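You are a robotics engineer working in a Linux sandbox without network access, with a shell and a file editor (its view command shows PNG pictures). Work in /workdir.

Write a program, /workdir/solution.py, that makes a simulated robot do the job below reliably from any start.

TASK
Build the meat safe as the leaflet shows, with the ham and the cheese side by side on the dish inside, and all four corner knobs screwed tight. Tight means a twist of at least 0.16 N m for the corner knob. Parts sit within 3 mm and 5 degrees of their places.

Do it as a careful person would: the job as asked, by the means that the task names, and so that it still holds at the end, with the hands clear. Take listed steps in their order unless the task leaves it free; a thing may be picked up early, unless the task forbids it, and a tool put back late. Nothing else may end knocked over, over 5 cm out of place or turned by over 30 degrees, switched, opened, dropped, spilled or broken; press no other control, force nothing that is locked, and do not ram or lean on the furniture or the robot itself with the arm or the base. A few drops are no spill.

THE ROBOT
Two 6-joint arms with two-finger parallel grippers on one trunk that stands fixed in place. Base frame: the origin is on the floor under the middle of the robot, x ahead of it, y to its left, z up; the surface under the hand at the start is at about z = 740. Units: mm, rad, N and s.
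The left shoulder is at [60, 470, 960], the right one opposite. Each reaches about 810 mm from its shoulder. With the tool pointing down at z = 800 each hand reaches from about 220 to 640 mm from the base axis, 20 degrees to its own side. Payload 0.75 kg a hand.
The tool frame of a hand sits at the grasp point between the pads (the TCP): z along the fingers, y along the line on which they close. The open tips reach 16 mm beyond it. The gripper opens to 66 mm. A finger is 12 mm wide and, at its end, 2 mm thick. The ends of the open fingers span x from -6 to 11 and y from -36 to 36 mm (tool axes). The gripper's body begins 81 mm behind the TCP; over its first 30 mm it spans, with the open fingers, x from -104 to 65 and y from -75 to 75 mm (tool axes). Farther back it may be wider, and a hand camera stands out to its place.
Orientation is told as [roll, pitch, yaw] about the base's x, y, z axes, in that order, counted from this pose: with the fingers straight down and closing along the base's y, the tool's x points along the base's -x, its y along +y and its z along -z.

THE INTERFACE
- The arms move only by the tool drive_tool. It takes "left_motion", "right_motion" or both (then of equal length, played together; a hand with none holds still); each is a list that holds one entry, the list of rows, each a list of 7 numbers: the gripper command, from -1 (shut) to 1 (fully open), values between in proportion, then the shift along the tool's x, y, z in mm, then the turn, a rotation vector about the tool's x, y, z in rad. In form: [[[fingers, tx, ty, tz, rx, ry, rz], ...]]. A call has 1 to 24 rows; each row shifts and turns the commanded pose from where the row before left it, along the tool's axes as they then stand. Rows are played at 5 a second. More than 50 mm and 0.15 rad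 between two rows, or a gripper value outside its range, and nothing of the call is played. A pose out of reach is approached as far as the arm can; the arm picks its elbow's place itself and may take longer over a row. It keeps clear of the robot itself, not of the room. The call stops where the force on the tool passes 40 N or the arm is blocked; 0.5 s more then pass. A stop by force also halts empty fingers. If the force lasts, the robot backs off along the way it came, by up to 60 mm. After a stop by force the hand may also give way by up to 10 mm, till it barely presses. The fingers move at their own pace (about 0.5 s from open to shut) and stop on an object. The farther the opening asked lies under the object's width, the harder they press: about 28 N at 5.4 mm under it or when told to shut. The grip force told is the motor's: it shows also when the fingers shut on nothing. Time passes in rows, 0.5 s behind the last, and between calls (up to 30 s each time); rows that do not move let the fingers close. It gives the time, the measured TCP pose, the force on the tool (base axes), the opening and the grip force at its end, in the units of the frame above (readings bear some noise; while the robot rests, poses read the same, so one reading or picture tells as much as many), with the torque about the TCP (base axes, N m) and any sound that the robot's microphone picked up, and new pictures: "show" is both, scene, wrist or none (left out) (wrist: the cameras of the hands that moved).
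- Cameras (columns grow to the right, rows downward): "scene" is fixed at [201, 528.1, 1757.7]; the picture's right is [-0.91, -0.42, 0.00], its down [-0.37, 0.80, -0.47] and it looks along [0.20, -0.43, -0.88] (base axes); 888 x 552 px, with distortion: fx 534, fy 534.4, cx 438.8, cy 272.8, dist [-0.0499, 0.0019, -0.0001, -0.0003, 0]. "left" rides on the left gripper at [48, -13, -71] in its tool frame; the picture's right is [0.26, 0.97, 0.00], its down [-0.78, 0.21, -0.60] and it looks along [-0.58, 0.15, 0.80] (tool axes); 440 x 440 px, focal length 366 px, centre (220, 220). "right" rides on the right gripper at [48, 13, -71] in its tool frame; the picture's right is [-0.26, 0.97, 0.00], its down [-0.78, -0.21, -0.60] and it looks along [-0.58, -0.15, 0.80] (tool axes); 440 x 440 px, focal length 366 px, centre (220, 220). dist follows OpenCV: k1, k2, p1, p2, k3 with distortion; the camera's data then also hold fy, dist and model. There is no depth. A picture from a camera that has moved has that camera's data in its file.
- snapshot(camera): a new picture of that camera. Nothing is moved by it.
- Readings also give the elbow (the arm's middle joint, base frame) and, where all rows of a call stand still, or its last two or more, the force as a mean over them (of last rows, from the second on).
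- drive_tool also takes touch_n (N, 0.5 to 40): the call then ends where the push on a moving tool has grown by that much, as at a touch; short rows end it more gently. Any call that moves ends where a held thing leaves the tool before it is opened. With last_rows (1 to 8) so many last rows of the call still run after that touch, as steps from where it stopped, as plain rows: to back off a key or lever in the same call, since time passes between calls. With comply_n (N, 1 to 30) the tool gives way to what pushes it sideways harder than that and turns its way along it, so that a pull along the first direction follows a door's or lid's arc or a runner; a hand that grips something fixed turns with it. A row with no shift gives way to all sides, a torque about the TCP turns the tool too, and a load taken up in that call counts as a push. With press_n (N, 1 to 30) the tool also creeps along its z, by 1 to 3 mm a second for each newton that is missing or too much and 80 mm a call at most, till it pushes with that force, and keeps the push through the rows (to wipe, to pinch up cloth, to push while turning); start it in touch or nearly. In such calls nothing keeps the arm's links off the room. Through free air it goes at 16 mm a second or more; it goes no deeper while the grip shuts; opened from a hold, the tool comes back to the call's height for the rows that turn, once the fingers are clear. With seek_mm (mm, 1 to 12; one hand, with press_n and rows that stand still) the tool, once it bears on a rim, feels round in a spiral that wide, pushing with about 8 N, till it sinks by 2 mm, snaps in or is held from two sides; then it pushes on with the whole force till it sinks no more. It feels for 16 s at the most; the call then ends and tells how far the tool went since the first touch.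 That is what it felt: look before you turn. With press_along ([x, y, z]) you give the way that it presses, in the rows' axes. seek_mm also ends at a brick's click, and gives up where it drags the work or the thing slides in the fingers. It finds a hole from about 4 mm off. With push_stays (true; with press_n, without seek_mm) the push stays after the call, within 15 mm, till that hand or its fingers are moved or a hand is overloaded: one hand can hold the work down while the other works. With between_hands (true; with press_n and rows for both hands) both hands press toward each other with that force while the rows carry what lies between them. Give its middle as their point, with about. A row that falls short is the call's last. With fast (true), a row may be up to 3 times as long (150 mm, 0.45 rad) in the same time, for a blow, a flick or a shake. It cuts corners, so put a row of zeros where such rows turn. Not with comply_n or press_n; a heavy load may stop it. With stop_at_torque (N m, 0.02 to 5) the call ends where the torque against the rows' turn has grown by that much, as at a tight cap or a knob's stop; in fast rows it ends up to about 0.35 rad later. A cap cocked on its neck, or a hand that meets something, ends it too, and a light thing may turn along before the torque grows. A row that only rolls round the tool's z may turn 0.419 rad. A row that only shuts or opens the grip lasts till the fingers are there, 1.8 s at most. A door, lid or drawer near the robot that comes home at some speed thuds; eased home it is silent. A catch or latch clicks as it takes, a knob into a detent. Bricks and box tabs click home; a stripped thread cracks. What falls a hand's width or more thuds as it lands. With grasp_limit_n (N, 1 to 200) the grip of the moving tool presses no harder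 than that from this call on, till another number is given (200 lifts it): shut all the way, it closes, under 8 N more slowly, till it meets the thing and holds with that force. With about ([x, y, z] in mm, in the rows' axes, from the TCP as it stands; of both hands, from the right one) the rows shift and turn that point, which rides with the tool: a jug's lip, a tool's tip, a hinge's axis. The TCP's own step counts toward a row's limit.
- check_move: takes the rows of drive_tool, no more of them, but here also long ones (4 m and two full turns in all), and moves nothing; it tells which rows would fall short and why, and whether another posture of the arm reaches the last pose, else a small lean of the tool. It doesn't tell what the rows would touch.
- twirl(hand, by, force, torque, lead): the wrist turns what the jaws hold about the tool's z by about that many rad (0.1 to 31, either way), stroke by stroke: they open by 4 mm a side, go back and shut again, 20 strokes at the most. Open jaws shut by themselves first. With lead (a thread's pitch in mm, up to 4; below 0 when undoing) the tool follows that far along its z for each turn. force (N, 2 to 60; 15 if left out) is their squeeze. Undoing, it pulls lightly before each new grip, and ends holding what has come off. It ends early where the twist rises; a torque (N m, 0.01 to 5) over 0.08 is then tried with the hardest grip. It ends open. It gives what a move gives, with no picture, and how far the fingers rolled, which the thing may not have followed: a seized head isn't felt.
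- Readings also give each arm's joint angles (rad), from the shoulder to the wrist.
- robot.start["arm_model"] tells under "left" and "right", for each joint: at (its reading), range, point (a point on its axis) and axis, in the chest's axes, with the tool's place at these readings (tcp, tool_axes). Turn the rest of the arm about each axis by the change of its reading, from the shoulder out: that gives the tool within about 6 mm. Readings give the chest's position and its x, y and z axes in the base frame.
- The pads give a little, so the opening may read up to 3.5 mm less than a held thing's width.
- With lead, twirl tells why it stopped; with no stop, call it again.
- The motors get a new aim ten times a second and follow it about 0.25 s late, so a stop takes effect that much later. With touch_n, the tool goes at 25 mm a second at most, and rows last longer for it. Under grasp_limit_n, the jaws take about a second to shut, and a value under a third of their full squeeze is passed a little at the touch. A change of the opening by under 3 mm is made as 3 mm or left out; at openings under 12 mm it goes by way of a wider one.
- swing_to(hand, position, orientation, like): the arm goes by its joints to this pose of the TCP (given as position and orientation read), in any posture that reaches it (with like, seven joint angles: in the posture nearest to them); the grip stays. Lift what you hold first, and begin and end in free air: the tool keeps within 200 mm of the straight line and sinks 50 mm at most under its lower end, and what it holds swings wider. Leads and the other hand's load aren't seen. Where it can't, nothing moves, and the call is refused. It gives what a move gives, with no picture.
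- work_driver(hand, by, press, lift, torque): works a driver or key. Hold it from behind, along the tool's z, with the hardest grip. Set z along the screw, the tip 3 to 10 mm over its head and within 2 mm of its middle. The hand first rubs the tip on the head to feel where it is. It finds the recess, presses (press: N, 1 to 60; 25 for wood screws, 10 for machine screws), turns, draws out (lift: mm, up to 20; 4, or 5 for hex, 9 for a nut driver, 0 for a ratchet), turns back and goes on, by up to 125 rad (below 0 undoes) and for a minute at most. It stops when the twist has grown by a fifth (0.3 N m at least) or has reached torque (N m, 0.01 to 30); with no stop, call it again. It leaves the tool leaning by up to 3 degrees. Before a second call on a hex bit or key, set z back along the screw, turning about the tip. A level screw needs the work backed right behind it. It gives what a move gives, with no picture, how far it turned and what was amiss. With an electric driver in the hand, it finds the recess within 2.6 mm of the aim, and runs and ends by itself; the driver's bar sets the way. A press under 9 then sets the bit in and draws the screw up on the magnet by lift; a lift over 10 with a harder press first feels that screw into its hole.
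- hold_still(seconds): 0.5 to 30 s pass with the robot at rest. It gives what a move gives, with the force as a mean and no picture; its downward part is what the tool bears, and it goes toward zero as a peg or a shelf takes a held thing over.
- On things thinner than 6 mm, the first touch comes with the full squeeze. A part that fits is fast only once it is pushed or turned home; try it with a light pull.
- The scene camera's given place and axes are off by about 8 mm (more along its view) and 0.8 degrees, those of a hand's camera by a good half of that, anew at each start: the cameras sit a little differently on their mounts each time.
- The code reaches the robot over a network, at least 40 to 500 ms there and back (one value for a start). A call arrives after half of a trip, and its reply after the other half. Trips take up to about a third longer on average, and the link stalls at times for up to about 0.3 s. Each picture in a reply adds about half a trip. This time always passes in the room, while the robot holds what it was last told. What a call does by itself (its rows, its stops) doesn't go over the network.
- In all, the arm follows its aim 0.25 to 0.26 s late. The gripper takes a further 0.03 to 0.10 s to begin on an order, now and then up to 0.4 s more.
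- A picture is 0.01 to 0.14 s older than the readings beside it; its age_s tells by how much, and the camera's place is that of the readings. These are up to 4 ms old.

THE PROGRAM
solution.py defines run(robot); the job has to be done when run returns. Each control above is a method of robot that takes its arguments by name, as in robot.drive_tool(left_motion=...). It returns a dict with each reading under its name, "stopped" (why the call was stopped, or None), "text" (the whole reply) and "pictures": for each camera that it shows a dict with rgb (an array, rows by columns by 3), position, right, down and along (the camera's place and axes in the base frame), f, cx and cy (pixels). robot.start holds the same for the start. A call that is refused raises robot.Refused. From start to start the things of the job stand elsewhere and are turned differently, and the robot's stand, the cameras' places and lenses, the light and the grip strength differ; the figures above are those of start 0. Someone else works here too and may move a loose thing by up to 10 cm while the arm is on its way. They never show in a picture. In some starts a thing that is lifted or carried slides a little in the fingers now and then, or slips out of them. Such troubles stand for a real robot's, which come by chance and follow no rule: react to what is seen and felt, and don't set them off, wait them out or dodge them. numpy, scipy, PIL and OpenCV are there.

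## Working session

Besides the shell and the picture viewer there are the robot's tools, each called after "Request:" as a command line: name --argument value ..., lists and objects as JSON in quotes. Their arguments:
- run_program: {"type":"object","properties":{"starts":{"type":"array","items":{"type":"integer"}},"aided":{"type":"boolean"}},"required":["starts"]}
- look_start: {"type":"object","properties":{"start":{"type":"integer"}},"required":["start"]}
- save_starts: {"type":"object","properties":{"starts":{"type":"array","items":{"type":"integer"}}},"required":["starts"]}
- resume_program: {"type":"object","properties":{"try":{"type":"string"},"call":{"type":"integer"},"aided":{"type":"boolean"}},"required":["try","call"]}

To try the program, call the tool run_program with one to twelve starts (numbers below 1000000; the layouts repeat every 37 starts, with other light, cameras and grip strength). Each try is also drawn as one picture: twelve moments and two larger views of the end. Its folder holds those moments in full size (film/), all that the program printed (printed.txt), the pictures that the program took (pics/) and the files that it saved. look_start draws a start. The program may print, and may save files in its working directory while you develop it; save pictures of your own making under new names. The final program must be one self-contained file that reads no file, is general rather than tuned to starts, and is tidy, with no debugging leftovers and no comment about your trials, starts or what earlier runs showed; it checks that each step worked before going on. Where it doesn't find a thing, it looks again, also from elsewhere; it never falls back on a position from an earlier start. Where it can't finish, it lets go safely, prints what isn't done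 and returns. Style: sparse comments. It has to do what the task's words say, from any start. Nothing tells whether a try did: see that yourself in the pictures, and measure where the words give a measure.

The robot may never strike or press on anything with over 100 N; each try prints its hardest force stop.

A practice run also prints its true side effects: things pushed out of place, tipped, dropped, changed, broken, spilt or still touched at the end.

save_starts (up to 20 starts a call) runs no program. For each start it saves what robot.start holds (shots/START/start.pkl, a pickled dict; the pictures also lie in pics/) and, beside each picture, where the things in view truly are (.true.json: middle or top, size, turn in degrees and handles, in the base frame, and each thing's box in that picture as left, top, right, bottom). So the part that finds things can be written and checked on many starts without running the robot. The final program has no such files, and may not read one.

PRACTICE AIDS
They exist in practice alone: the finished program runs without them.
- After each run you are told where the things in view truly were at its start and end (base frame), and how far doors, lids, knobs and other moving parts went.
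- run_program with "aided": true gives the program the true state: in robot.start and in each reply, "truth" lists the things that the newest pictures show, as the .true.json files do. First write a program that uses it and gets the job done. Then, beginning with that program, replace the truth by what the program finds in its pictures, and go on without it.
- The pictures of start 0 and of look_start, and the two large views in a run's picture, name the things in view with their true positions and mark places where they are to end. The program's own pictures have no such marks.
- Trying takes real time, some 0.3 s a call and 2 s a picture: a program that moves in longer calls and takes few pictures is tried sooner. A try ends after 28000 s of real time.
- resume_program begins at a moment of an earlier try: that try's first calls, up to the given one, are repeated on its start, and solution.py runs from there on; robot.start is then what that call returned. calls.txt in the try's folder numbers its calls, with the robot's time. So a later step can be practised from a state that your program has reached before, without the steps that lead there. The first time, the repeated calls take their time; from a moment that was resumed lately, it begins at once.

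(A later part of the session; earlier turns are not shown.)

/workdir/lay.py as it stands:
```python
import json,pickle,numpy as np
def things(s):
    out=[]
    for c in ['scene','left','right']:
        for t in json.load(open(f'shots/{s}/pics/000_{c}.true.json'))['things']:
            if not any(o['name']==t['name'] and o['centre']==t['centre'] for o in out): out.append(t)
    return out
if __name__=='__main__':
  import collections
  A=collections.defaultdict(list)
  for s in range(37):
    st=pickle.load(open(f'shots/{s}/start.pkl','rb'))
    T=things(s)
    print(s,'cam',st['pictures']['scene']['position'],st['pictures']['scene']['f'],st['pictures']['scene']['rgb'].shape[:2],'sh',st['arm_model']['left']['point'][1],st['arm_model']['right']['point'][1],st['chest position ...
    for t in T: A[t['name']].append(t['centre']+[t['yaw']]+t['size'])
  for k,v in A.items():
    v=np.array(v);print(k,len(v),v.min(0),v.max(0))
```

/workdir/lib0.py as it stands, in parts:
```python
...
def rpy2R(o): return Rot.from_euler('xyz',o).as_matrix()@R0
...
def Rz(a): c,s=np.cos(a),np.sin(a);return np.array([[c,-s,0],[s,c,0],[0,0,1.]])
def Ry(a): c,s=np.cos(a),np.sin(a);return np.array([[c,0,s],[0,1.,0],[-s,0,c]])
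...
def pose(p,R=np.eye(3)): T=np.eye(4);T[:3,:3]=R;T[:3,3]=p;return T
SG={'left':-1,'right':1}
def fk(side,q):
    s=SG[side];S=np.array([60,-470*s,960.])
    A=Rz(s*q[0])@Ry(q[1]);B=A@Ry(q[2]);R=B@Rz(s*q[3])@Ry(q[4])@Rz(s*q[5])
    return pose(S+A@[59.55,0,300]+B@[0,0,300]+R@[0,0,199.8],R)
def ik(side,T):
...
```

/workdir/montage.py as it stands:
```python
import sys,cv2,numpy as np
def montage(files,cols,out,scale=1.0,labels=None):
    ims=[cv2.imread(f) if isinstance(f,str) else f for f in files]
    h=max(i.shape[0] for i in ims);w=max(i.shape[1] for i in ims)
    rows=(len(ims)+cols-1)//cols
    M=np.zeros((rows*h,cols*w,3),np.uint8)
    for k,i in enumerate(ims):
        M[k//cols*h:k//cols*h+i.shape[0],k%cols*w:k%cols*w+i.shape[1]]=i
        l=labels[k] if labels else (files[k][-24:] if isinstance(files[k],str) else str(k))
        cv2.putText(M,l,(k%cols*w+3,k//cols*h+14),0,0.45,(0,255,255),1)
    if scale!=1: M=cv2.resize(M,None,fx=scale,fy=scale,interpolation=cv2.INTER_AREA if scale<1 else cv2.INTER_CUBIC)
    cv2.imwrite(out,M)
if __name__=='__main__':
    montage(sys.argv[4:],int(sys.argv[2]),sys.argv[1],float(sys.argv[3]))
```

```bash
cd /workdir; cut -c1-135 runs/005_start1/printed.txt | head -80
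```

```text
right swing cmd [ 330. -400. 1000.] err [-0.3  1.2 -4.6] dq [ 6.7 13.7  2.7 -3.2 -1.   7.4] F [3.4, 1.1, 0.8] w 65.9 None 1.9 []
left swing cmd [ 350.  200. 1000.] err [  1.8   1.2 -10.8] dq [ -6.   27.5  -0.3   1.4   2.6 -12.5] F [3.7, -3.1, 0.7] w 65.9 None 2.9 
left cal cmd [352.1 253.9 966.1] err [-1.   0.1 -6.9] dq [ 3.8 15.2  3.5 -6.5 -2.7  8.5] F [1.7, -2.1, 1.3] w 65.9 None 7.2 []
left cal cmd [406.2 171.8 984.6] err [-1.6  4.3 -8.8] dq [ -6.5   5.9  21.5   2.   -4.4 -13.3] F [-3.8, 3.2, -1.2] w 65.9 None 9.1 []
left cal cmd [ 331.5   51.6 1008.7] err [ -1.9   0.9 -10.5] dq [-0.  10.5 18.5  7.8 -3.5 -0.8] F [-3.1, 6.3, -1.3] w 65.9 None 11.3 []
left cal cmd [284.5 206.8 991.8] err [-2.3 -0.3 -7.1] dq [ 7.5 17.8  1.7 -3.   6.9  0.2] F [3.0, -4.0, 0.9] w 65.9 None 13.4 []
left cal cmd [345.1  82.1 998.3] err [-1.8  4.7 -8.2] dq [ -4.1  -4.7  37.1   5.3 -11.7  10.5] F [-3.6, 4.9, -1.1] w 65.9 None 15.3 []
left cal cmd [ 298.3  189.8 1002.3] err [-1.4  0.6 -9.1] dq [ 4.9 17.4  7.8 -7.  -1.  -2.5] F [2.0, -2.4, 0.5] w 65.9 None 17.7 []
left cal cmd [ 304.8  145.3 1021.6] err [-1.2  5.3 -7.7] dq [-6.4  2.8 21.7  1.   0.7 -6. ] F [-1.9, 2.8, -1.2] w 65.9 None 19.0 []
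left cal cmd [373.6 112.  996.1] err [-2.6  2.5 -7.9] dq [ 2.5  7.8 15.3 -6.9  4.2 -8.1] F [-3.1, 4.0, -1.1] w 65.9 None 21.2 []
left cal cmd [ 292.5   92.4 1036.2] err [  1.8  -1.2 -13.3] dq [-2.1 31.9 -2.8  0.5  3.8 -4.3] F [1.5, -2.9, -0.1] w 65.9 None 22.9 []
left cal cmd [270.7  39.8 984.1] err [-1.1  3.2 -8.9] dq [-2.5  3.3 26.2  5.8 -8.6 -1.6] F [-1.1, 4.8, -0.8] w 65.9 None 24.6 []
left cal cmd [202.7  75.1 994.4] err [  2.2   2.1 -13.1] dq [-8.2 24.8  8.9  4.2 -2.2 -6.5] F [1.2, -3.4, -0.3] w 65.9 None 26.3 []
left cal cmd [333.4  36.  974.1] err [-1.2  1.7 -9.6] dq [ 1.3 11.8 12.5 -3.6 -0.8 -7.2] F [-3.7, 5.2, -1.1] w 65.9 None 28.8 []
left cal cmd [410.6  62.7 989.9] err [ -2.7   1.7 -10.3] dq [  3.2  -3.4  41.5  -9.9 -12.2 -11.1] F [-4.8, 3.6, -1.3] w 65.9 None 30.9 
left cal cmd [ 308.8   37.4 1028.7] err [  0.    0.4 -16.8] dq [ -3.5  26.3  11.5   8.1  -1.9 -13. ] F [2.3, -4.6, 1.0] w 65.9 None 33.
left cal cmd [305.1 -15.2 966.7] err [ -0.    2.7 -10.3] dq [-1.1  8.2 19.4 -2.4 -6.6 -4.3] F [-2.0, 5.9, -2.3] w 65.9 None 34.5 []
left cal cmd [323.2 -21.6 969.4] err [-3.2  0.8 -9.5] dq [ 4.1  9.5 13.9  1.5 -0.2 -7.8] F [-1.3, 4.6, -0.9] w 65.9 None 35.8 []
left  cmd [ 350.  400. 1000.] err [ 0.8 -0.2 -5.2] dq [ 1.  16.3  1.2 -1.6 -2.6  3.4] F [2.4, -1.9, 0.7] w 65.9 None 39.8 []
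right cal cmd [408.7 -64.7 945.5] err [ -2.6  -5.6 -10.3] dq [ -1.8  -0.6  33.2  -6.3 -10.5   5.2] F [-3.3, -4.3, -2.0] w 65.9 None 44.
right cal cmd [335.7   3.6 975. ] err [ -3.6  -1.8 -10.3] dq [ 4.4  6.9 21.2  0.7 -2.6 -1.8] F [-3.6, -6.6, -1.8] w 65.9 None 45.8 []
right cal cmd [350.3 -30.4 938. ] err [ -2.4  -1.  -19.2] dq [ 6.1 35.9  0.4 -9.4  4.5  0.1] F [4.0, 5.3, -0.8] w 65.9 None 48.0 []
right cal cmd [ 328.6  -41.9 1029.8] err [  0.6  -2.1 -21.8] dq [-2.7 27.3 26.7 -1.3 -7.6 -0.8] F [0.3, -0.6, -1.9] w 65.9 None 49.8 []
right cal cmd [312.1 -75.1 984.7] err [ -4.5   1.3 -14.1] dq [11.5 27.7  2.6 -4.7  5.9  1.3] F [3.2, 4.1, 1.7] w 65.9 None 51.1 []
right cal cmd [292.8 -49.1 986.1] err [-0.4 -3.4 -9.9] dq [-4.1 10.3 14.8  5.  -2.  -5.6] F [-1.3, -4.5, -0.5] w 65.9 None 52.5 []
right cal cmd [ 345.5  -65.7 1011.8] err [-3.  -2.  -8.1] dq [  3.4   6.3  15.6  -2.7   2.6 -11.7] F [-3.4, -4.3, -1.2] w 65.9 None 54.
right cal cmd [342.    9.7 947.3] err [ -0.2  -3.9 -11.2] dq [ -2.6  -6.8  51.6  -2.7 -23.2  -8.2] F [-3.6, -7.7, -2.3] w 65.9 None 56.
right cal cmd [287.  -11.6 979.8] err [ -0.1  -2.1 -20.4] dq [-1.2 29.6 17.8 -0.9 -8.5  0.4] F [3.8, 5.8, 0.4] w 65.9 None 57.6 []
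right cal cmd [ 253.7 -109.4  935.6] err [ -3.   -0.3 -11.8] dq [ 8.2 26.3  3.3 -8.7 -2.   9.3] F [1.2, 4.5, -0.7] w 65.9 None 59.8 []
right cal cmd [302.6 -15.2 924.8] err [-6.2 -4.9 -9.9] dq [ 7.5  0.5 29.8 -5.2 -7.7 -5.6] F [-3.4, -4.4, -1.0] w 65.9 None 61.8 []
right cal cmd [316.7  -0.8 935.7] err [-5.  -4.  -9.9] dq [  5.2   1.7  28.   -3.5  -6.4 -10.3] F [-3.4, -3.9, -0.5] w 65.9 None 63.1 [
right cal cmd [232.9  -1.3 947. ] err [  1.5  -3.4 -17.1] dq [-6.1 26.  13.5  2.3 -9.5 -6.3] F [2.0, 4.5, 0.0] w 65.9 None 64.8 []
right cal cmd [306.5  27.2 952.5] err [ -4.2  -3.5 -10.6] dq [ 5.4  3.5 25.6 -5.2 -6.7 -8.5] F [-2.9, -4.5, -0.3] w 65.9 None 67.0 []
right cal cmd [346.   40.3 959.9] err [ -3.6  -3.3 -11.2] dq [  2.8  -2.1  38.5  -2.9 -10.4  -8.5] F [-5.0, -7.2, -0.7] w 65.9 None 68.
right cal cmd [ 315.7   16.  1021.9] err [  3.3  -1.5 -19.7] dq [-7.7 33.4  3.8  3.1  4.7 -9. ] F [4.6, 6.2, 1.3] w 65.9 None 70.1 []
right  cmd [ 359. -104.  900.] err [ -3.2   1.4 -11.5] dq [ 5.7 26.7 -3.9  3.6  1.7  6.3] F [2.2, 4.3, 0.3] w 65.9 None 72.7 []
right  cmd [ 360. -104.  900.] err [ -3.5   0.7 -11.4] dq [ 5.3 24.1  0.   3.5  0.4  4. ] F [3.4, 4.2, -0.7] w 65.9 None 73.5 []
right  cmd [ 361. -104.  900.] err [ -4.    0.  -11.4] dq [ 5.2 21.3  4.7  3.4 -1.5  3.9] F [2.0, 3.2, -0.2] w 65.9 None 74.4 []
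right  cmd [ 362. -104.  900.] err [ -4.9   0.  -11.4] dq [ 6.7 19.4  7.9  3.4 -2.8  5.3] F [1.5, 1.6, 0.0] w 65.9 None 75.2 []
right  cmd [ 364. -104.  900.] err [ -5.6  -1.4 -11.3] dq [ 5.9 14.3 16.2  3.3 -5.9  4.6] F [0.6, -0.7, -0.4] w 65.9 None 76.1 []
right  cmd [ 366. -104.  900.] err [ -5.6  -1.6 -10.4] dq [ 5.6 12.6 15.8  3.2 -3.8  4.4] F [-3.3, -3.8, -1.0] w 65.9 None 77.0 []
right  cmd [ 368. -104.  900.] err [-6.  -0.5 -7.8] dq [ 7.7  7.1 15.7  3.3 -4.6  6.5] F [-3.8, -4.4, -0.2] w 65.9 None 77.8 []
right  cmd [ 367. -104.  900.] err [-4.8 -0.4 -7.7] dq [ 5.9  9.8 10.8  3.3 -2.4  4.7] F [-1.9, -2.2, 0.5] w 65.9 None 78.7 []
right  cmd [ 366. -104.  900.] err [-3.7 -0.5 -7.7] dq [ 4.  11.9  7.3  3.3 -1.   2.8] F [-1.5, -0.3, 0.8] w 65.9 None 79.5 []
right  cmd [ 365. -104.  900.] err [-1.9 -0.1 -8. ] dq [ 2.  15.7  1.9  2.3 -1.5  1.2] F [1.2, 1.7, 1.1] w 65.9 None 80.4 []
right  cmd [ 363. -104.  900.] err [-0.8 -1.1 -9. ] dq [-1.5 18.   1.6  3.3 -1.4 -2.7] F [2.3, 2.3, 0.7] w 65.9 None 81.3 []
right  cmd [ 361. -104.  900.] err [  0.5  -2.  -11.5] dq [-4.4 24.4 -0.1  2.3 -1.7 -3.3] F [1.7, 1.8, 0.2] w 65.9 None 82.1 []
right  cmd [ 359. -104.  900.] err [  1.5  -2.6 -12.4] dq [-6.9 27.  -1.2  2.5 -1.8 -4.9] F [3.0, 3.4, 0.3] w 65.9 None 83.0 []
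right  cmd [ 357. -104.  900.] err [  0.6  -3.  -14.3] dq [-6.3 30.2  0.4  3.2 -1.  -3.6] F [3.2, 3.9, -0.7] w 65.9 None 83.9 []
right  cmd [ 355. -104.  900.] err [  0.4  -4.1 -15.1] dq [-6.9 29.1  5.3  1.9 -3.3 -4.9] F [3.2, 4.4, -0.4] w 65.9 None 84.7 []
right  cmd [ 359. -104.  900.] err [ -3.7  -4.2 -14.9] dq [-0.3 20.2 19.4  1.9 -8.5  1.8] F [-1.1, 0.1, -1.4] w 65.9 None 85.6 []
right  cmd [ 359. -103.  900.] err [ -3.9  -5.  -14.4] dq [-1.5 18.4 20.6  2.9 -5.9  0.3] F [-0.6, -2.4, -1.8] w 65.9 None 86.4 []
right  cmd [ 359. -102.  900.] err [ -3.1  -5.4 -12.8] dq [-2.9 15.7 19.4  1.9 -4.  -0.8] F [-2.3, -2.8, -1.1] w 65.9 None 87.4 []
right  cmd [ 359. -101.  900.] err [ -3.   -6.2 -12.6] dq [-4.7 12.6 23.9  3.2 -6.9 -3. ] F [-1.4, -2.1, -0.9] w 65.9 None 88.2 []
right  cmd [359. -99. 900.] err [-1.4 -5.9 -9.5] dq [-6.2  7.6 20.9  1.7 -6.7 -3.9] F [-3.0, -3.2, 0.1] w 65.9 None 89.1 []
right  cmd [359. -97. 900.] err [-1.2 -6.4 -8.6] dq [-7.4  4.2 23.5  2.2 -8.  -5.2] F [-3.6, -4.0, -0.2] w 65.9 None 90.0 []
right  cmd [359. -95. 900.] err [-0.5 -6.4 -8.3] dq [-9.   4.1 22.5  3.6 -8.5 -7.3] F [-2.9, -3.9, 0.2] w 65.9 None 90.9 []
right  cmd [359. -96. 900.] err [-0.4 -5.1 -8.2] dq [-7.5  7.5 16.3  3.6 -5.8 -5.7] F [-1.2, -2.5, -0.1] w 65.9 None 91.7 []
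right  cmd [359. -97. 900.] err [-0.4 -4.  -8.2] dq [-6.  10.4 11.6  3.6 -3.8 -4.3] F [-0.1, -0.2, -0.2] w 65.9 None 92.6 []
right  cmd [359. -98. 900.] err [-0.4 -2.9 -8.2] dq [-3.9 12.4  8.2  1.9 -3.7 -1.7] F [0.7, 0.1, 1.2] w 65.9 None 93.5 []
right  cmd [ 359. -100.  900.] err [-0.6 -1.2 -9.4] dq [-1.4 17.8  3.4  1.9 -4.3  0.9] F [2.7, 2.7, -0.5] w 65.9 None 94.3 []
right  cmd [ 359. -102.  900.] err [ -2.1  -1.  -12.4] dq [ 1.4 23.1  5.2  1.9 -5.   3.6] F [2.2, 3.7, 0.7] w 65.9 None 95.2 []
right  cmd [ 359. -104.  900.] err [ -3.1  -0.3 -13.8] dq [ 3.5 26.9  4.   3.  -4.2  2.3] F [2.6, 3.6, 0.5] w 65.9 None 96.0 []
right  cmd [ 359. -106.  900.] err [ -4.   -0.1 -15.8] dq [ 5.7 30.9  4.5  1.9 -4.4  4.8] F [3.1, 5.0, -0.4] w 65.9 None 96.9 []
right  cmd [ 359. -108.  900.] err [ -3.9   0.1 -15.1] dq [ 5.8 30.8  2.4  1.8 -2.1  4.9] F [3.9, 4.2, -1.3] w 65.9 None 97.8 []
right  cmd [ 359. -104.  900.] err [ -4.2  -4.4 -15. ] dq [-0.1 20.1 19.9  2.8 -6.9 -1.4] F [-0.2, -0.3, -1.1] w 65.9 None 98.6 []
right  cmd [ 359. -104.  901.] err [ -4.2  -4.7 -15.9] dq [-0.6 22.2 19.6  3.1 -5.9 -2. ] F [-1.5, -1.8, -2.4] w 65.9 None 99.5 []
right  cmd [ 359. -104.  902.] err [ -4.4  -5.  -16.6] dq [-0.2 22.8 21.1  1.7 -6.5 -1.1] F [-1.3, -1.6, -1.9] w 65.9 None 100.3 []
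right  cmd [ 359. -104.  903.] err [ -4.   -4.5 -16.5] dq [-0.7 23.6 19.4  3.1 -7.  -2.1] F [-2.4, -0.9, -1.8] w 65.9 None 101.2 []
right  cmd [ 359. -104.  905.] err [ -4.3  -4.8 -17.6] dq [ 0.1 25.8 19.7  1.2 -5.8 -0.7] F [-0.8, -0.8, -1.8] w 65.9 None 102.1 []
right  cmd [ 359. -104.  907.] err [ -4.1  -4.6 -18.6] dq [ 0.1 27.7 20.   1.2 -8.  -0.7] F [-0.3, -1.5, -2.0] w 65.9 None 103.0 []
right  cmd [ 359. -104.  909.] err [ -4.4  -5.  -20.2] dq [-0.1 29.6 22.6  1.5 -9.6 -1. ] F [-1.3, -0.5, -3.0] w 65.9 None 103.8 []
right  cmd [ 359. -104.  908.] err [ -4.2  -4.9 -18.9] dq [-0.3 28.8 19.3  1.5 -5.6 -1.2] F [0.3, -1.1, -2.0] w 65.9 None 104.7 []
right  cmd [ 359. -104.  907.] err [ -4.2  -4.9 -17.6] dq [-0.3 27.3 17.2  1.5 -2.  -1.2] F [-0.6, -1.2, -2.0] w 65.9 None 105.5 []
right  cmd [ 359. -104.  906.] err [ -3.6  -4.1 -16.5] dq [ 0.  25.6 15.9  0.9 -4.7 -0.6] F [0.3, -0.6, -0.7] w 65.9 None 106.4 []
right  cmd [ 359. -104.  904.] err [ -2.7  -3.  -14.4] dq [-0.3 24.1 10.9  1.8 -3.9 -1.2] F [1.3, 1.8, -0.9] w 65.9 None 107.2 []
right  cmd [ 359. -104.  902.] err [ -2.3  -2.3 -12.3] dq [-0.1 21.   8.5  2.  -3.5 -1. ] F [0.6, 1.9, -0.2] w 65.9 None 108.1 []
right  cmd [ 359. -104.  900.] err [ -1.7  -1.8 -10.2] dq [ 0.1 17.9  6.2  0.8 -2.9 -0.3] F [2.1, 2.5, 0.1] w 65.9 None 109.0 []
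right  cmd [ 359. -104.  898.] err [-0.9 -1.3 -8.5] dq [-1.  16.   3.3  1.8 -2.5 -1.7] F [1.7, 2.3, 0.4] w 65.9 None 109.8 []
right  cmd [ 359. -104.  896.] err [-0.6 -1.  -6.6] dq [-1.3 13.8  0.4  2.3  0.6 -2.1] F [1.7, 0.0, 0.6] w 65.9 None 110.7 []
```

```bash
cd /workdir; python3 -c "
import pickle,cv2,numpy as np
from montage import montage
L=[r for r in pickle.load(open('runs/005_start1/log.pkl','rb')) if r['tag']=='cal']
ims=[list(r['pictures'].values())[0]['rgb'][...,::-1] for r in L]
montage(ims[0:16:3]+ims[16:32:3],4,'v/a.png')
print({k:v for k,v in list(L[0]['pictures'].values())[0].items() if k!='rgb'})
"
```

```text
{'position': array([ 346.7,  328.9, 1003.9]), 'right': array([ 0.9883, -0.0221,  0.1511]), 'down': array([-0.1426, -0.4873,  0.8616]), 'along': array([ 0.0545, -0.873 , -0.4847]), 'f': 365.5, 'cx': 220.0, 'cy': 220.0, 'age_s': 0.048}
```

View /workdir/v/a.png

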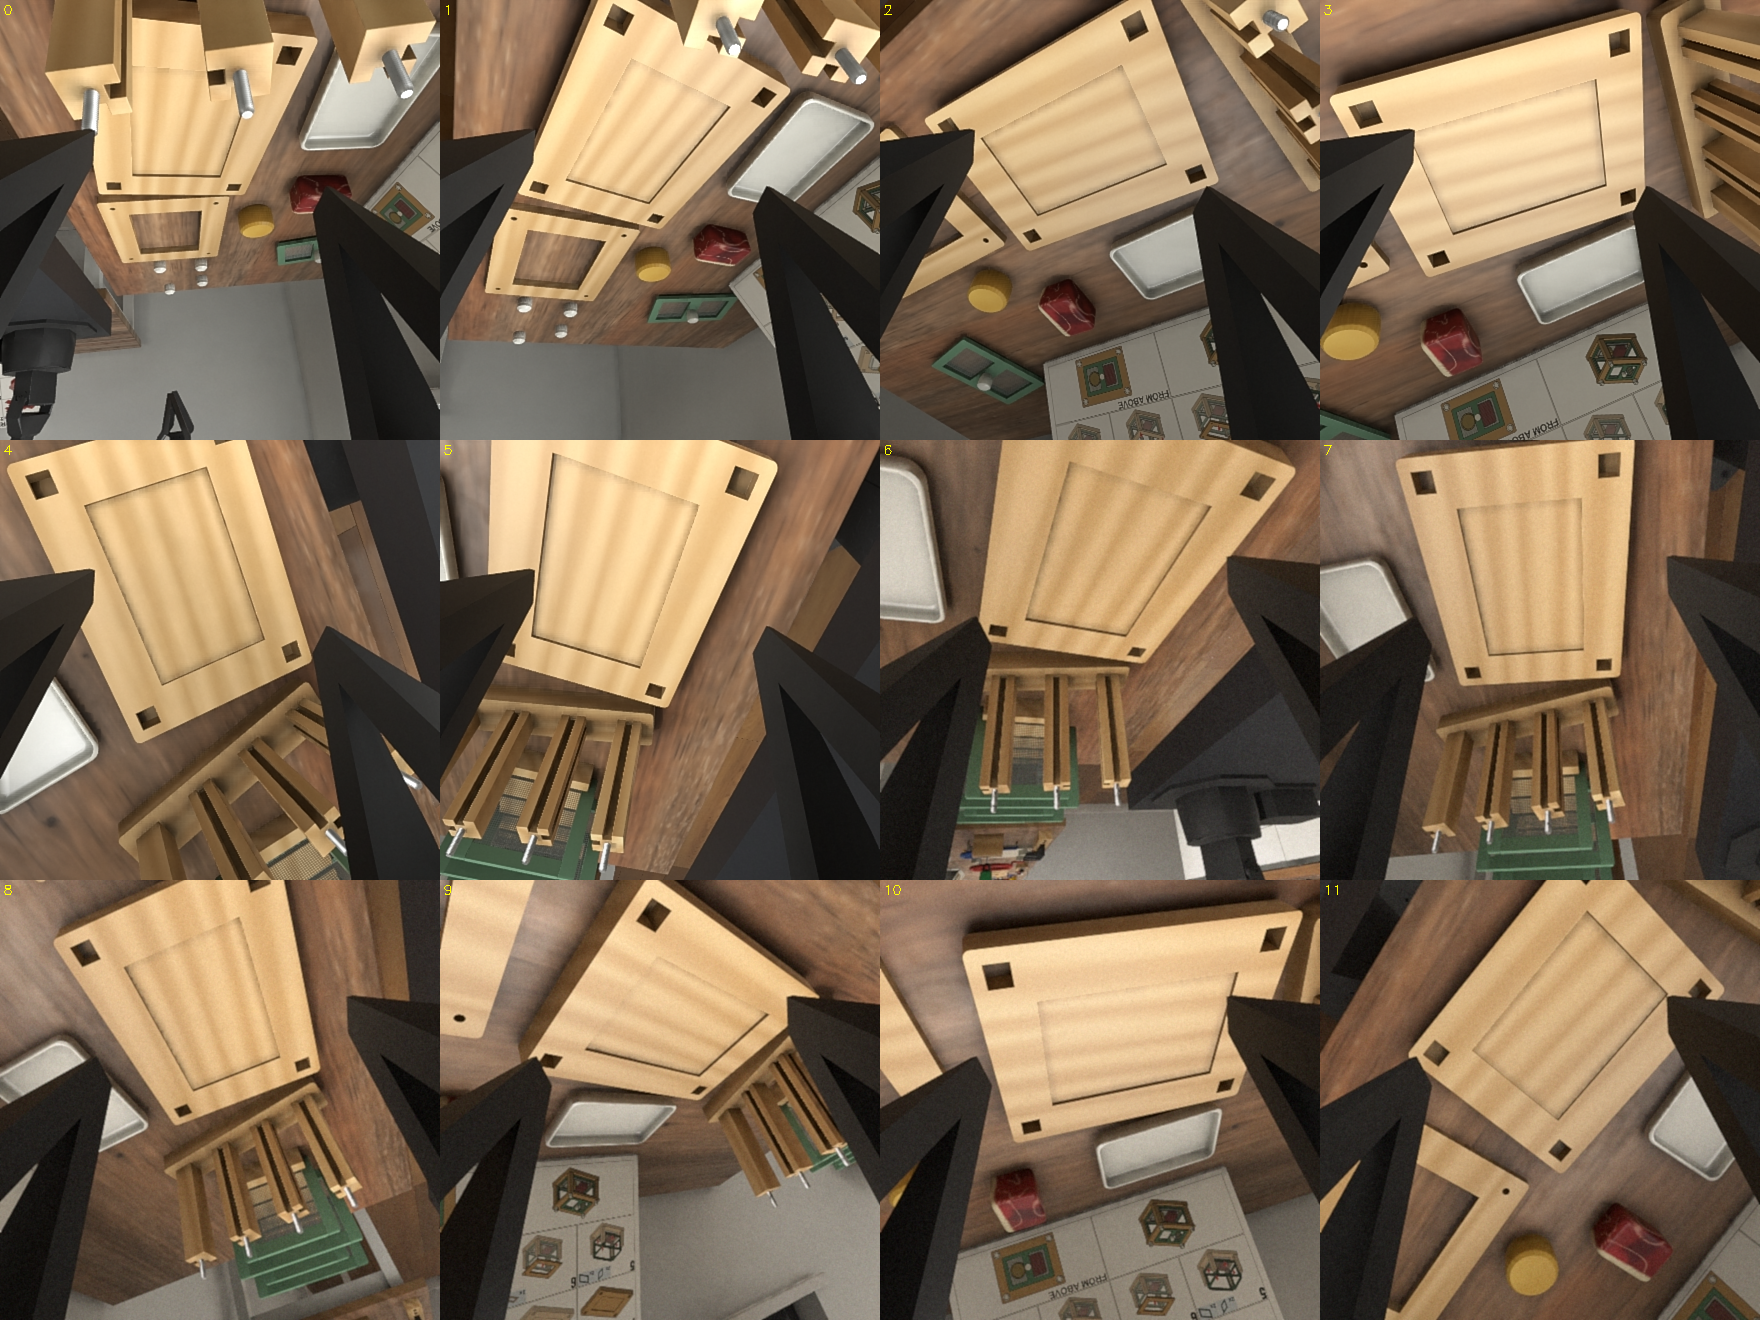

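```bash
cd /workdir; cat > ev.py <<'E'
# experimental edge tools
from lib0 import *
from scipy.optimize import least_squares
def camT(p):
    R=np.array([p['right'],p['down'],p['along']],float).T
    u,s,vt=np.linalg.svd(R);return pose(p['position'],u@vt)
def delta(v): return pose(v[:3],Rot.from_rotvec(v[3:]).as_matrix())
def undelta(T): return np.r_[T[:3,3],Rot.from_matrix(T[:3,:3]).as_rotvec()]
inv=np.linalg.inv
def app(T,P): return P@T[:3,:3].T+T[:3,3]
F=365.5
def proj(Pc): return Pc[:,:2]/Pc[:,2:]*F+219.5
def seg(a,b,n1,n2,pol=0,step=4,trim=1.0,n=None):
    a=np.array(a,float);b=np.array(b,float);L=np.linalg.norm(b-a);n=n or max(2,int(L/step));d=(b-a)/L
    t=trim+(np.arange(n)+.5)/n*(L-2*trim)
    return np.hstack([a+t[:,None]*d,np.tile(np.r_[d,n1,n2,pol],(n,1))])
def rect(cx,cy,hx,hy,z,up,out,pol=0,trim=1,step=4,n=None):
    E=[]
    for k,(s,t) in enumerate(((1,0),(0,1),(-1,0),(0,-1))):
        c=np.array([cx+s*hx,cy+t*hy,z]);d=np.array([-t*hx,s*hy,0])
        E.append(seg(c-d,c+d,[0,0,up],[s*out,t*out,0],pol,step,trim,n))
    return np.vstack(E)
def measure(img,uv,nrm,pol,rad,sig):
    t=np.arange(-rad-1.5,rad+1.6,0.5,dtype=np.float32);tan=nrm[:,::-1]*[1,-1];acc=0
    for k in (-1.2,0,1.2):
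        G=(uv+k*tan)[:,None,:]+t[None,:,None]*nrm[:,None,:]
        acc=acc+cv2.remap(img,G[...,0].astype(np.float32),G[...,1].astype(np.float32),cv2.INTER_LINEAR,borderMode=cv2.BORDER_REPLICATE)
    acc/=3
    g=acc[:,4:]-acc[:,:-4];lvl=(acc[:,4:]+acc[:,:-4]).mean(2)/2+25
    m=np.linalg.norm(g,axis=2);t=t[2:-2]
    ok=(pol[:,None]*g.sum(2)>=0)
    pk=np.zeros_like(ok);pk[:,1:-1]=(m[:,1:-1]>=m[:,:-2])&(m[:,1:-1]>m[:,2:])
    s=np.minimum(m/lvl,0.6)*ok*pk
    j=np.clip((s*np.exp(-t**2/(2*sig**2))).argmax(1),1,len(t)-2);i=np.arange(len(uv))
    a,b,c=m[i,j-1],m[i,j],m[i,j+1]
    off=t[j]+0.5*np.clip(0.5*(a-c)/np.minimum(a-2*b+c,-1e-6),-1,1)
    return off,s[i,j],acc
def visible(E,T):
    c=inv(T)[:3,3];v=c-E[:,:3];v/=np.linalg.norm(v,axis=1)[:,None]
    Pc=app(T,E[:,:3]);uv=proj(Pc)
    return (((v*E[:,6:9]).sum(1)>0.03)|((v*E[:,9:12]).sum(1)>0.03))&(Pc[:,2]>10)&(uv.min(1)>3)&(uv.max(1)<436)
def layout(E,T):
    Pc=app(T,E[:,:3]);uv=proj(Pc);d=proj(Pc+E[:,3:6]@T[:3,:3].T*0.1)-uv;d/=np.linalg.norm(d,axis=1)[:,None]+1e-12
    n=d[:,::-1]*[1,-1]
    inward=proj(Pc-E[:,9:12]@T[:3,:3].T*0.1)-uv
    n*=np.where((inward*n).sum(1)<0,-1,1)[:,None]
    return uv,n
def prep(rgb): return cv2.GaussianBlur(rgb.astype(np.float32),(0,0),0.6)
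def draw(rgb,uvs,s=2,col=(0,0,255)):
    im=cv2.resize(rgb[...,::-1].copy(),None,fx=s,fy=s,interpolation=cv2.INTER_CUBIC)
    for u in uvs:
        if np.all(np.abs(u)<1e4): cv2.circle(im,tuple(np.int32(((u+.5)*s-.5)*16)),12,col,-1,cv2.LINE_AA,4)
    return im
def base_edges(g):
    sx,sy,h,rx,ry,hx,hy,H=g
    E=[rect(0,0,hx,hy,0,1,1,1,8,n=30),rect(0,0,rx,ry,0,1,-1,0,3,n=15)]
    for i in (-1,1):
        for j in (-1,1): E.append(rect(i*sx,j*sy,h,h,0,1,-1,1,1.5,n=6))
    return np.vstack(E)
def coarse(img,E,T,R=50):
    gx=cv2.Sobel(cv2.GaussianBlur(np.log(img+20).mean(2),(0,0),2),-1,1,0)/8;gy=cv2.Sobel(cv2.GaussianBlur(np.log(img+20).mean(2),(0,0),2),-1,0,1)/8
    best=(-1e9,)
    S=np.stack(np.meshgrid(np.arange(-R,R+1,2),np.arange(-R,R+1,2)),-1).reshape(-1,2)
    for a in np.radians(np.arange(-8,8.1,1.5)):
      for sc in (0.96,1,1.04):
        T1=pose([0,0,(sc-1)*300],Rz(a))@T;e=E[visible(E,T1)&(E[:,12]!=0)];uv,n=layout(e,T1)
        U=np.clip(np.round(uv)[None].astype(int)+S[:,None],0,439)
        s=np.clip((gx[U[...,1],U[...,0]]*n[:,0]+gy[U[...,1],U[...,0]]*n[:,1])*e[:,12],-.03,.06).sum(1)
        k=s.argmax()
        if s[k]>best[0]: best=(s[k],T1,S[k])
    _,T1,s=best
    c=np.r_[T1[:2,3]/T1[2,3],1];c2=c+np.r_[s/F,0];c/=np.linalg.norm(c);c2/=np.linalg.norm(c2)
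    return pose([0,0,0],Rot.from_rotvec(np.cross(c,c2)).as_matrix())@T1
def track(img,E,T,sched=((12,8),(8,5),(6,3),(4,2),(3,1.5),(3,1.5))):
    for rad,sig in sched:
        idx=np.nonzero(visible(E,T))[0];e=E[idx];uv,n=layout(e,T);off,s,acc=measure(img,uv,n,e[:,12],rad,sig)
        ok=(s>0.12)&(acc.mean(2).max(1)>60);e,uv,n,off,idx=e[ok],uv[ok],n[ok],off[ok],idx[ok];tgt=uv+off[:,None]*n
        f=lambda v:((proj(app(T@delta(v),e[:,:3]))-tgt)*n).sum(1)
        r=least_squares(f,np.zeros(6),loss='cauchy',f_scale=sig/4,x_scale=[1,1,1,.005,.005,.005]);T=T@delta(r.x)
    return T,idx,tgt,n,r.fun
E
cat > cal1.py <<'E'
from ev import *
from lay import things
from montage import montage
import sys
g=np.array([96,71,8.5,76,51,115,90,28.5]);out=[];ims=[]
for run,s in (('005',1),('005',3)):
    b=things(s)[0];B=pose([b['centre'][0],b['centre'][1],768.7],Rz(np.radians(b['yaw'])))
    for r in pickle.load(open(f'runs/{run}_start{s}/log.pkl','rb')):
        if r['tag']!='cal': continue
        p=r['pictures'][r['side']];img=prep(p['rgb']);E=base_edges(g)
        T0=inv(camT(p))@B;T=coarse(img,E,T0);T,idx,tgt,n,res=track(img,E,T)
        out.append(dict(s=s,r=r,T=T,B=B,idx=idx,tgt=tgt,n=n,img=img))
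        C=B@inv(T);d=undelta(inv(camT(p))@C)
        print(s,r['side'],len(idx),np.median(abs(res)).round(2),(C[:3,3]-p['position']).round(1),np.degrees(Rot.from_matrix(C[:3,:3]@camT(p)[:3,:3].T).as_rotvec()).round(1))
        ims.append(draw(p['rgb'],layout(E[visible(E,T)],T)[0],1))
pickle.dump(out,open('cal1.pkl','wb'))
montage(ims[::2],8,'v/a.png',0.55)
E
time python3 cal1.py
```

```text
1 left 214 0.28 [-7.   7.7  0.8] [-3.   2.   6.2]
1 left 229 0.15 [-4.1  7.4  1.6] [-2.   1.7  5.3]
1 left 216 0.16 [-2.4  6.9 -0.2] [-2.3  0.9  4. ]
1 left 247 0.23 [-7.8  5.4 -0.7] [-2.9  2.7  5.5]
1 left 217 0.16 [-5.3  6.1  1.2] [-2.   1.2  4.6]
1 left 261 0.18 [-7.6  2.3  3.6] [-2.2  2.5  5.6]
1 left 256 0.15 [-7.5  3.2  3. ] [-2.1  2.2  5.2]
1 left 260 0.18 [-3.9  2.8  7.7] [-1.2  1.9  4.8]
1 left 265 0.23 [-6.6  0.3  4.7] [-1.6  2.   4.8]
1 left 252 0.21 [-6.5  3.   2.7] [-2.   1.5  4.6]
1 left 241 0.23 [-8.6 -0.1  1.4] [-1.9  2.5  5.2]
1 left 203 0.14 [-3.2  0.1  7.3] [-1.7  2.   4.7]
1 left 228 0.12 [ 2.1  1.3 10.3] [-1.2  2.5  4.3]
1 left 230 0.28 [-0.4 -1.5  6.1] [-2.1  2.8  4.9]
1 left 199 0.25 [ 0.  -2.1  3.3] [-2.2  2.3  4.7]
1 left 194 0.15 [ 1.  -2.2  2.9] [-2.1  2.1  4.3]
1 right 214 0.18 [ 7.  -0.9 -0.1] [4.6 0.5 5.2]
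1 right 191 0.15 [ 6.6 -2.6 -1.8] [1.1 3.8 6.3]
1 right 210 0.24 [ 6.1 -3.   0.7] [3.1 2.  5.3]
1 right 259 0.22 [ 6.5 -5.4 -0.9] [2.7 3.3 6.5]
1 right 246 0.18 [ 5.6 -4.3  0.3] [2.2 1.8 5.3]
1 right 227 0.17 [ 5.1 -3.  -0.2] [0.7 2.9 5.4]
1 right 237 0.13 [ 5.  -5.8 -0.2] [4.1 1.7 6. ]
1 right 208 0.19 [ 5.9 -9.1  1.8] [3.9 3.2 6.5]
1 right 237 0.16 [ 5.8 -7.4  1.1] [1.7 3.8 5.9]
1 right 222 0.25 [ 5.7 -6.   1.9] [ 1.5 -0.7  3.1]
1 right 210 0.29 [ 3.7 -7.9  3.4] [3.  0.7 4.4]
1 right 222 0.31 [ 2.7 -8.4  4.4] [3.7 1.2 5. ]
1 right 241 0.29 [ 1.  -9.1  2.5] [0.6 1.7 4.6]
1 right 188 0.15 [-0.2 -8.2  5.7] [3.  0.9 5. ]
1 right 196 0.15 [-2.4 -8.9  8.2] [4.5 0.6 5.7]
1 right 226 0.18 [-2.2 -8.   7. ] [3.8 0.1 5.5]
3 left 233 0.23 [ 1.7 -4.3 -0.9] [-1.3  0.9  0.4]
3 left 241 0.15 [ 1.1 -3.3 -1.9] [-1.4  1.2  0.3]
3 left 230 0.2 [ 2.  -3.  -1.7] [-1.5  1.1  0.1]
3 left 269 0.21 [ 2.9 -2.9 -2.4] [-1.4  1.2  0.4]
3 left 251 0.14 [ 4.3 -2.7 -2. ] [-1.5  1.   0.4]
3 left 270 0.17 [ 3.2 -2.5 -2.5] [-1.4  1.3  0.4]
3 left 246 0.15 [ 4.4 -1.4 -1.8] [-1.3  1.4  0.4]
3 left 222 0.15 [ 5.6 -1.  -1.7] [-1.6  1.   0.4]
3 left 233 0.16 [ 4.7 -1.5 -1.7] [-1.4  1.1  0.4]
3 left 220 0.17 [ 5.5 -0.4 -1.8] [-1.5  1.1  0.2]
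3 left 237 0.17 [7.9 2.1 1.2] [-1.1  1.4  0.1]
3 left 194 0.14 [6.4 4.7 0.2] [-1.3  0.9  0.3]
3 left 220 0.21 [ 5.4  5.5 -0.3] [-1.1  0.9  0.2]
3 left 201 0.18 [ 3.5  5.8 -0.9] [-1.3  0.6  0.3]
3 left 218 0.16 [ 5.   6.  -0.5] [-1.1  0.9  0.2]
3 left 186 0.19 [ 3.4  7.1 -1.3] [-1.   1.   0.2]
3 right 262 0.21 [-2.7 -1.7 -3.2] [-1.1 -1.5  3.2]
3 right 262 0.22 [-1.2 -2.   0.5] [-1.3 -1.2  2.5]
3 right 220 0.2 [-3.8 -0.2 -2.4] [-1.4 -1.6  3.3]
3 right 192 0.23 [-3.1 -1.2  0.3] [-1.2 -1.1  2.7]
3 right 190 0.17 [-3.4 -0.5 -0.8] [-1.4 -1.4  3. ]
3 right 241 0.3 [-4.9  0.4 -2.2] [-1.3 -1.6  2.9]
3 right 233 0.25 [-5.8  1.  -1.1] [-1.2 -1.3  2.5]
3 right 249 0.23 [-4.5  1.7 -2.3] [-1.5 -1.6  3. ]
3 right 241 0.25 [-4.8  1.5 -2.5] [-1.4 -1.5  2.8]
3 right 248 0.21 [-4.9  2.5 -1.9] [-1.5 -1.6  2.8]
3 right 187 0.22 [-6.8  3.2 -1.9] [-1.  -1.6  2.8]
3 right 225 0.18 [-4.5  3.1 -2.2] [-1.4 -1.5  2.9]
3 right 220 0.15 [-3.8  3.8 -1.9] [-1.4 -1.5  2.8]
3 right 197 0.21 [-4.3  3.7 -1.8] [-1.5 -1.2  2.6]
3 right 219 0.21 [-4.1  6.3 -3.3] [-1.7 -1.3  2.5]
3 right 211 0.2 [-1.7  7.5 -2.4] [-1.7 -1.4  2.7]
real	0m49.769s
user	0m47.616s
sys	0m2.188s
```

View /workdir/v/a.png

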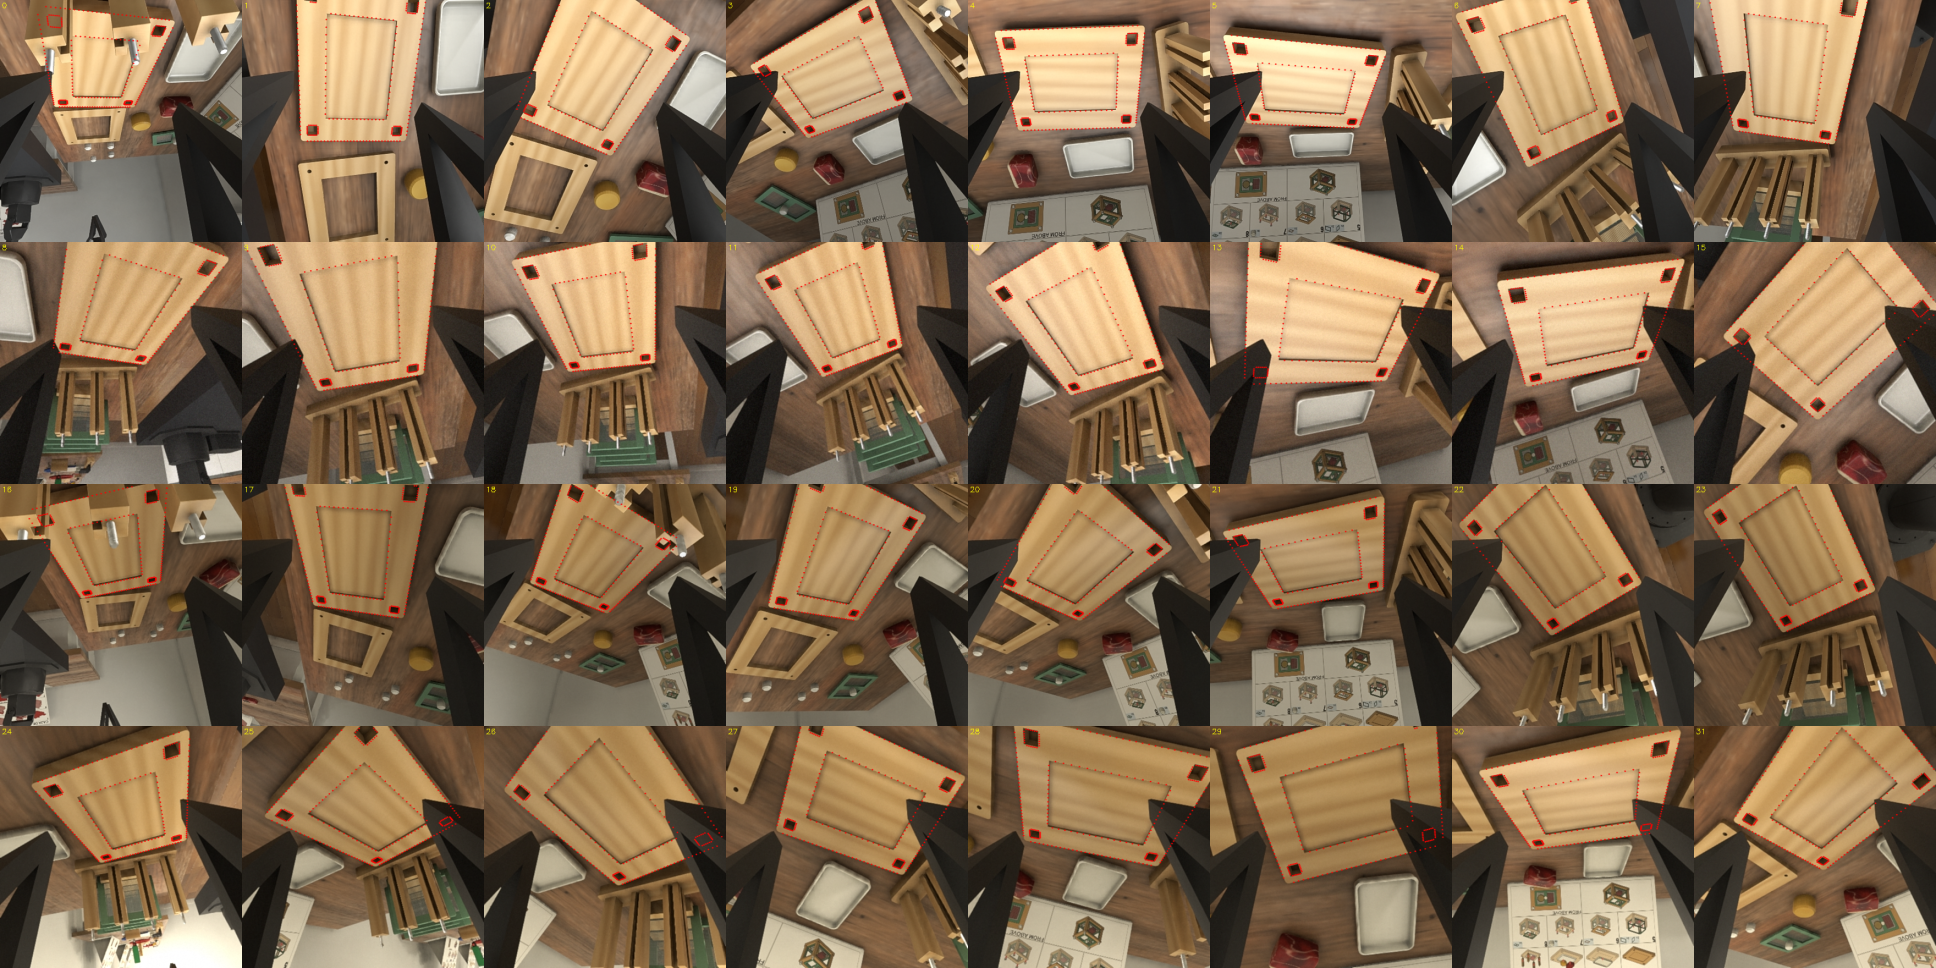

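```bash
cd /workdir; cat > cal2.py <<'E'
from ev import *
D=pickle.load(open('cal1.pkl','rb'))
g=np.array([96,71,8.5,76,51,115,90,28.5])
for it in range(3):
    H=np.zeros((5,5));bb=np.zeros(5)
    for d in D:
        E=base_edges(g);T,idx,tgt,n,res=track(d['img'],E,d['T'],((3,1.5),(2,1)));d.update(T=T,idx=idx,tgt=tgt,n=n)
        f=lambda v:((proj(app(T@delta(v[:6]),base_edges(g+np.r_[v[6:],0,0,0])[idx,:3]))-tgt)*n).sum(1)
        r=f(np.zeros(11));J=np.array([(f(np.eye(11)[k]*1e-4)-r)/1e-4 for k in range(11)]).T
        w=1/np.sqrt(1+(r/.4)**2);J*=w[:,None];r=r*w
        Q=np.linalg.qr(J[:,:6])[0];Jg=J[:,6:]-Q@(Q.T@J[:,6:]);H+=Jg.T@Jg;bb+=Jg.T@r
    g[:5]-=np.linalg.solve(H,bb);print(g)
pickle.dump(D,open('cal1.pkl','wb'))
E
python3 cal2.py; cat > cal3.py <<'E'
from ev import *
D=pickle.load(open('cal1.pkl','rb'))
def torque(side,q):
    U=lambda q:(lambda s,A,B,T:0.8*(A@[30,0,200])[2]+0.9*(A@[59.55,0,300]+B@[0,0,160])[2]+0.7*(T[:3,3]-110*T[:3,2])[2])(SG[side],Rz(SG[side]*q[0])@Ry(q[1]),Rz(SG[side]*q[0])@Ry(q[1]+q[2]),fk(side,q))*9.81e-3
    return np.array([-(U(q+1e-4*e)-U(q))/1e-4 for e in np.eye(6)])
for s in (1,3):
  for side in ('left','right'):
    dd=[d for d in D if d['s']==s and d['r']['side']==side]
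    Q=[];M=[]
    for d in dd:
        r=d['r'];T=pose(r[side+'_position'],rpy2R(r[side+'_orientation']));q=ik(side,T);Q.append(q);M.append(inv(T)@camT(r['pictures'][side]))
    if side=='left' and s==1: print(np.mean(M,0),np.std(M,0).max())
    X=M[0];TQ=[torque(side,q) for q in Q]
    def res(v,mode):
        out=[]
        for d,q,tq in zip(dd,Q,TQ):
            B=d['B']@delta(np.r_[v[12:15],0,0,v[15]]);dq=v[:6].copy()
            if mode>0: dq+=v[16:22]*tq
            C=fk(side,q+dq)@X@delta(v[6:12]);e=undelta(inv(inv(C)@B)@d['T']);out.append(e*[1,1,.5,200,200,300])
        return np.r_[np.ravel(out),v[:6]/.05*.3,v[6:12]/[4,4,4,.01,.01,.01]*.3,v[12:16]/[.3,.3,.3,.005]*.3,v[16:]/.02*.3]
    for mode in (0,1):
        r=least_squares(res,np.zeros(22),args=(mode,),loss='soft_l1',f_scale=.5)
        e=r.fun[:len(dd)*6].reshape(-1,6)/[1,1,.5,200,200,300]*[1,1,1,57.3,57.3,57.3]
        print(s,side,mode,'dq',np.degrees(r.x[:6]).round(2),'cam',r.x[6:9].round(1),np.degrees(r.x[9:12]).round(2),'B',r.x[12:16].round(2),'k',r.x[16:]*1000,'\n   rms',np.sqrt((e**2).mean(0)).round(2))
E
python3 cal3.py
```

```text
[ 96.766  71.814   8.125  75.885  50.85  115.     90.     28.5  ]
[ 96.861  71.884   8.136  75.855  50.819 115.     90.     28.5  ]
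[ 96.881  71.899   8.142  75.844  50.811 115.     90.     28.5  ]
[[  0.256  -0.776  -0.577  48.005]
 [  0.967   0.205   0.153 -12.443]
 [  0.     -0.597   0.802 -71.546]
 [  0.      0.      0.      1.   ]] 0.5250529874130417
1 left 0 dq [-0.87 -0.27  0.42  2.94 -0.68  3.64] cam [ 2.1 -2.6 -4.8] [ 0.01  0.09 -0.12] B [ 2.24  1.23 -0.06 -0.  ] k [0. 0. 0. 0. 0. 0.] 
   rms [0.28 0.33 0.44 0.14 0.11 0.05]
1 left 1 dq [-0.85 -0.33 -0.65  2.92 -0.71  3.67] cam [ 2.1 -2.4 -5.1] [ 0.03  0.08 -0.13] B [ 2.28  1.2   0.04 -0.  ] k [-0.     0.177  5.534 -2.239 -3.353  0.   ] 
   rms [0.3  0.32 0.35 0.14 0.1  0.05]
1 right 0 dq [-1.01 -0.32  0.04  4.1  -0.59 -7.14] cam [-1.4 -0.1  1.7] [-0.1   0.22 -0.01] B [-4.89  0.23  0.02 -0.  ] k [0. 0. 0. 0. 0. 0.] 
   rms [0.27 0.2  0.22 0.06 0.04 0.05]
1 right 1 dq [-1.04 -0.63  0.53  4.1  -0.6  -7.14] cam [-1.5 -0.3  2. ] [-0.1   0.21 -0.02] B [-4.14  0.23  0.1  -0.  ] k [ 0.     0.302 -1.44   3.625 -4.116  0.   ] 
   rms [0.26 0.2  0.23 0.06 0.06 0.05]
3 left 0 dq [-0.46 -0.4   0.27  1.29 -0.14  0.39] cam [0.2 1.4 5.5] [-0.27 -0.33 -0.26] B [0.19 0.04 0.18 0.01] k [0. 0. 0. 0. 0. 0.] 
   rms [0.39 0.3  0.42 0.1  0.07 0.05]
3 left 1 dq [-0.48 -0.54  1.05  1.31 -0.12  0.36] cam [0.3 1.1 6. ] [-0.27 -0.32 -0.26] B [0.1  0.01 0.09 0.01] k [-0.     0.197 -3.807  4.19   5.452  0.   ] 
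   rms [0.39 0.31 0.44 0.09 0.06 0.04]
3 right 0 dq [ 0.64  0.34 -0.61 -1.67  0.49 -1.68] cam [ 3.8 -4.  -1.6] [-0.05 -0.12 -0.25] B [ 0.07 -0.06  0.21  0.  ] k [0. 0. 0. 0. 0. 0.] 
   rms [0.19 0.24 0.33 0.07 0.07 0.04]
3 right 1 dq [ 0.63  0.38 -0.48 -1.65  0.55 -1.69] cam [ 3.9 -4.5 -1.1] [-0.06 -0.13 -0.26] B [ 0.1  -0.09 -0.04  0.  ] k [ 0.    -0.194 -0.904  6.135  5.851  0.   ] 
   rms [0.17 0.24 0.29 0.05 0.06 0.03]
```

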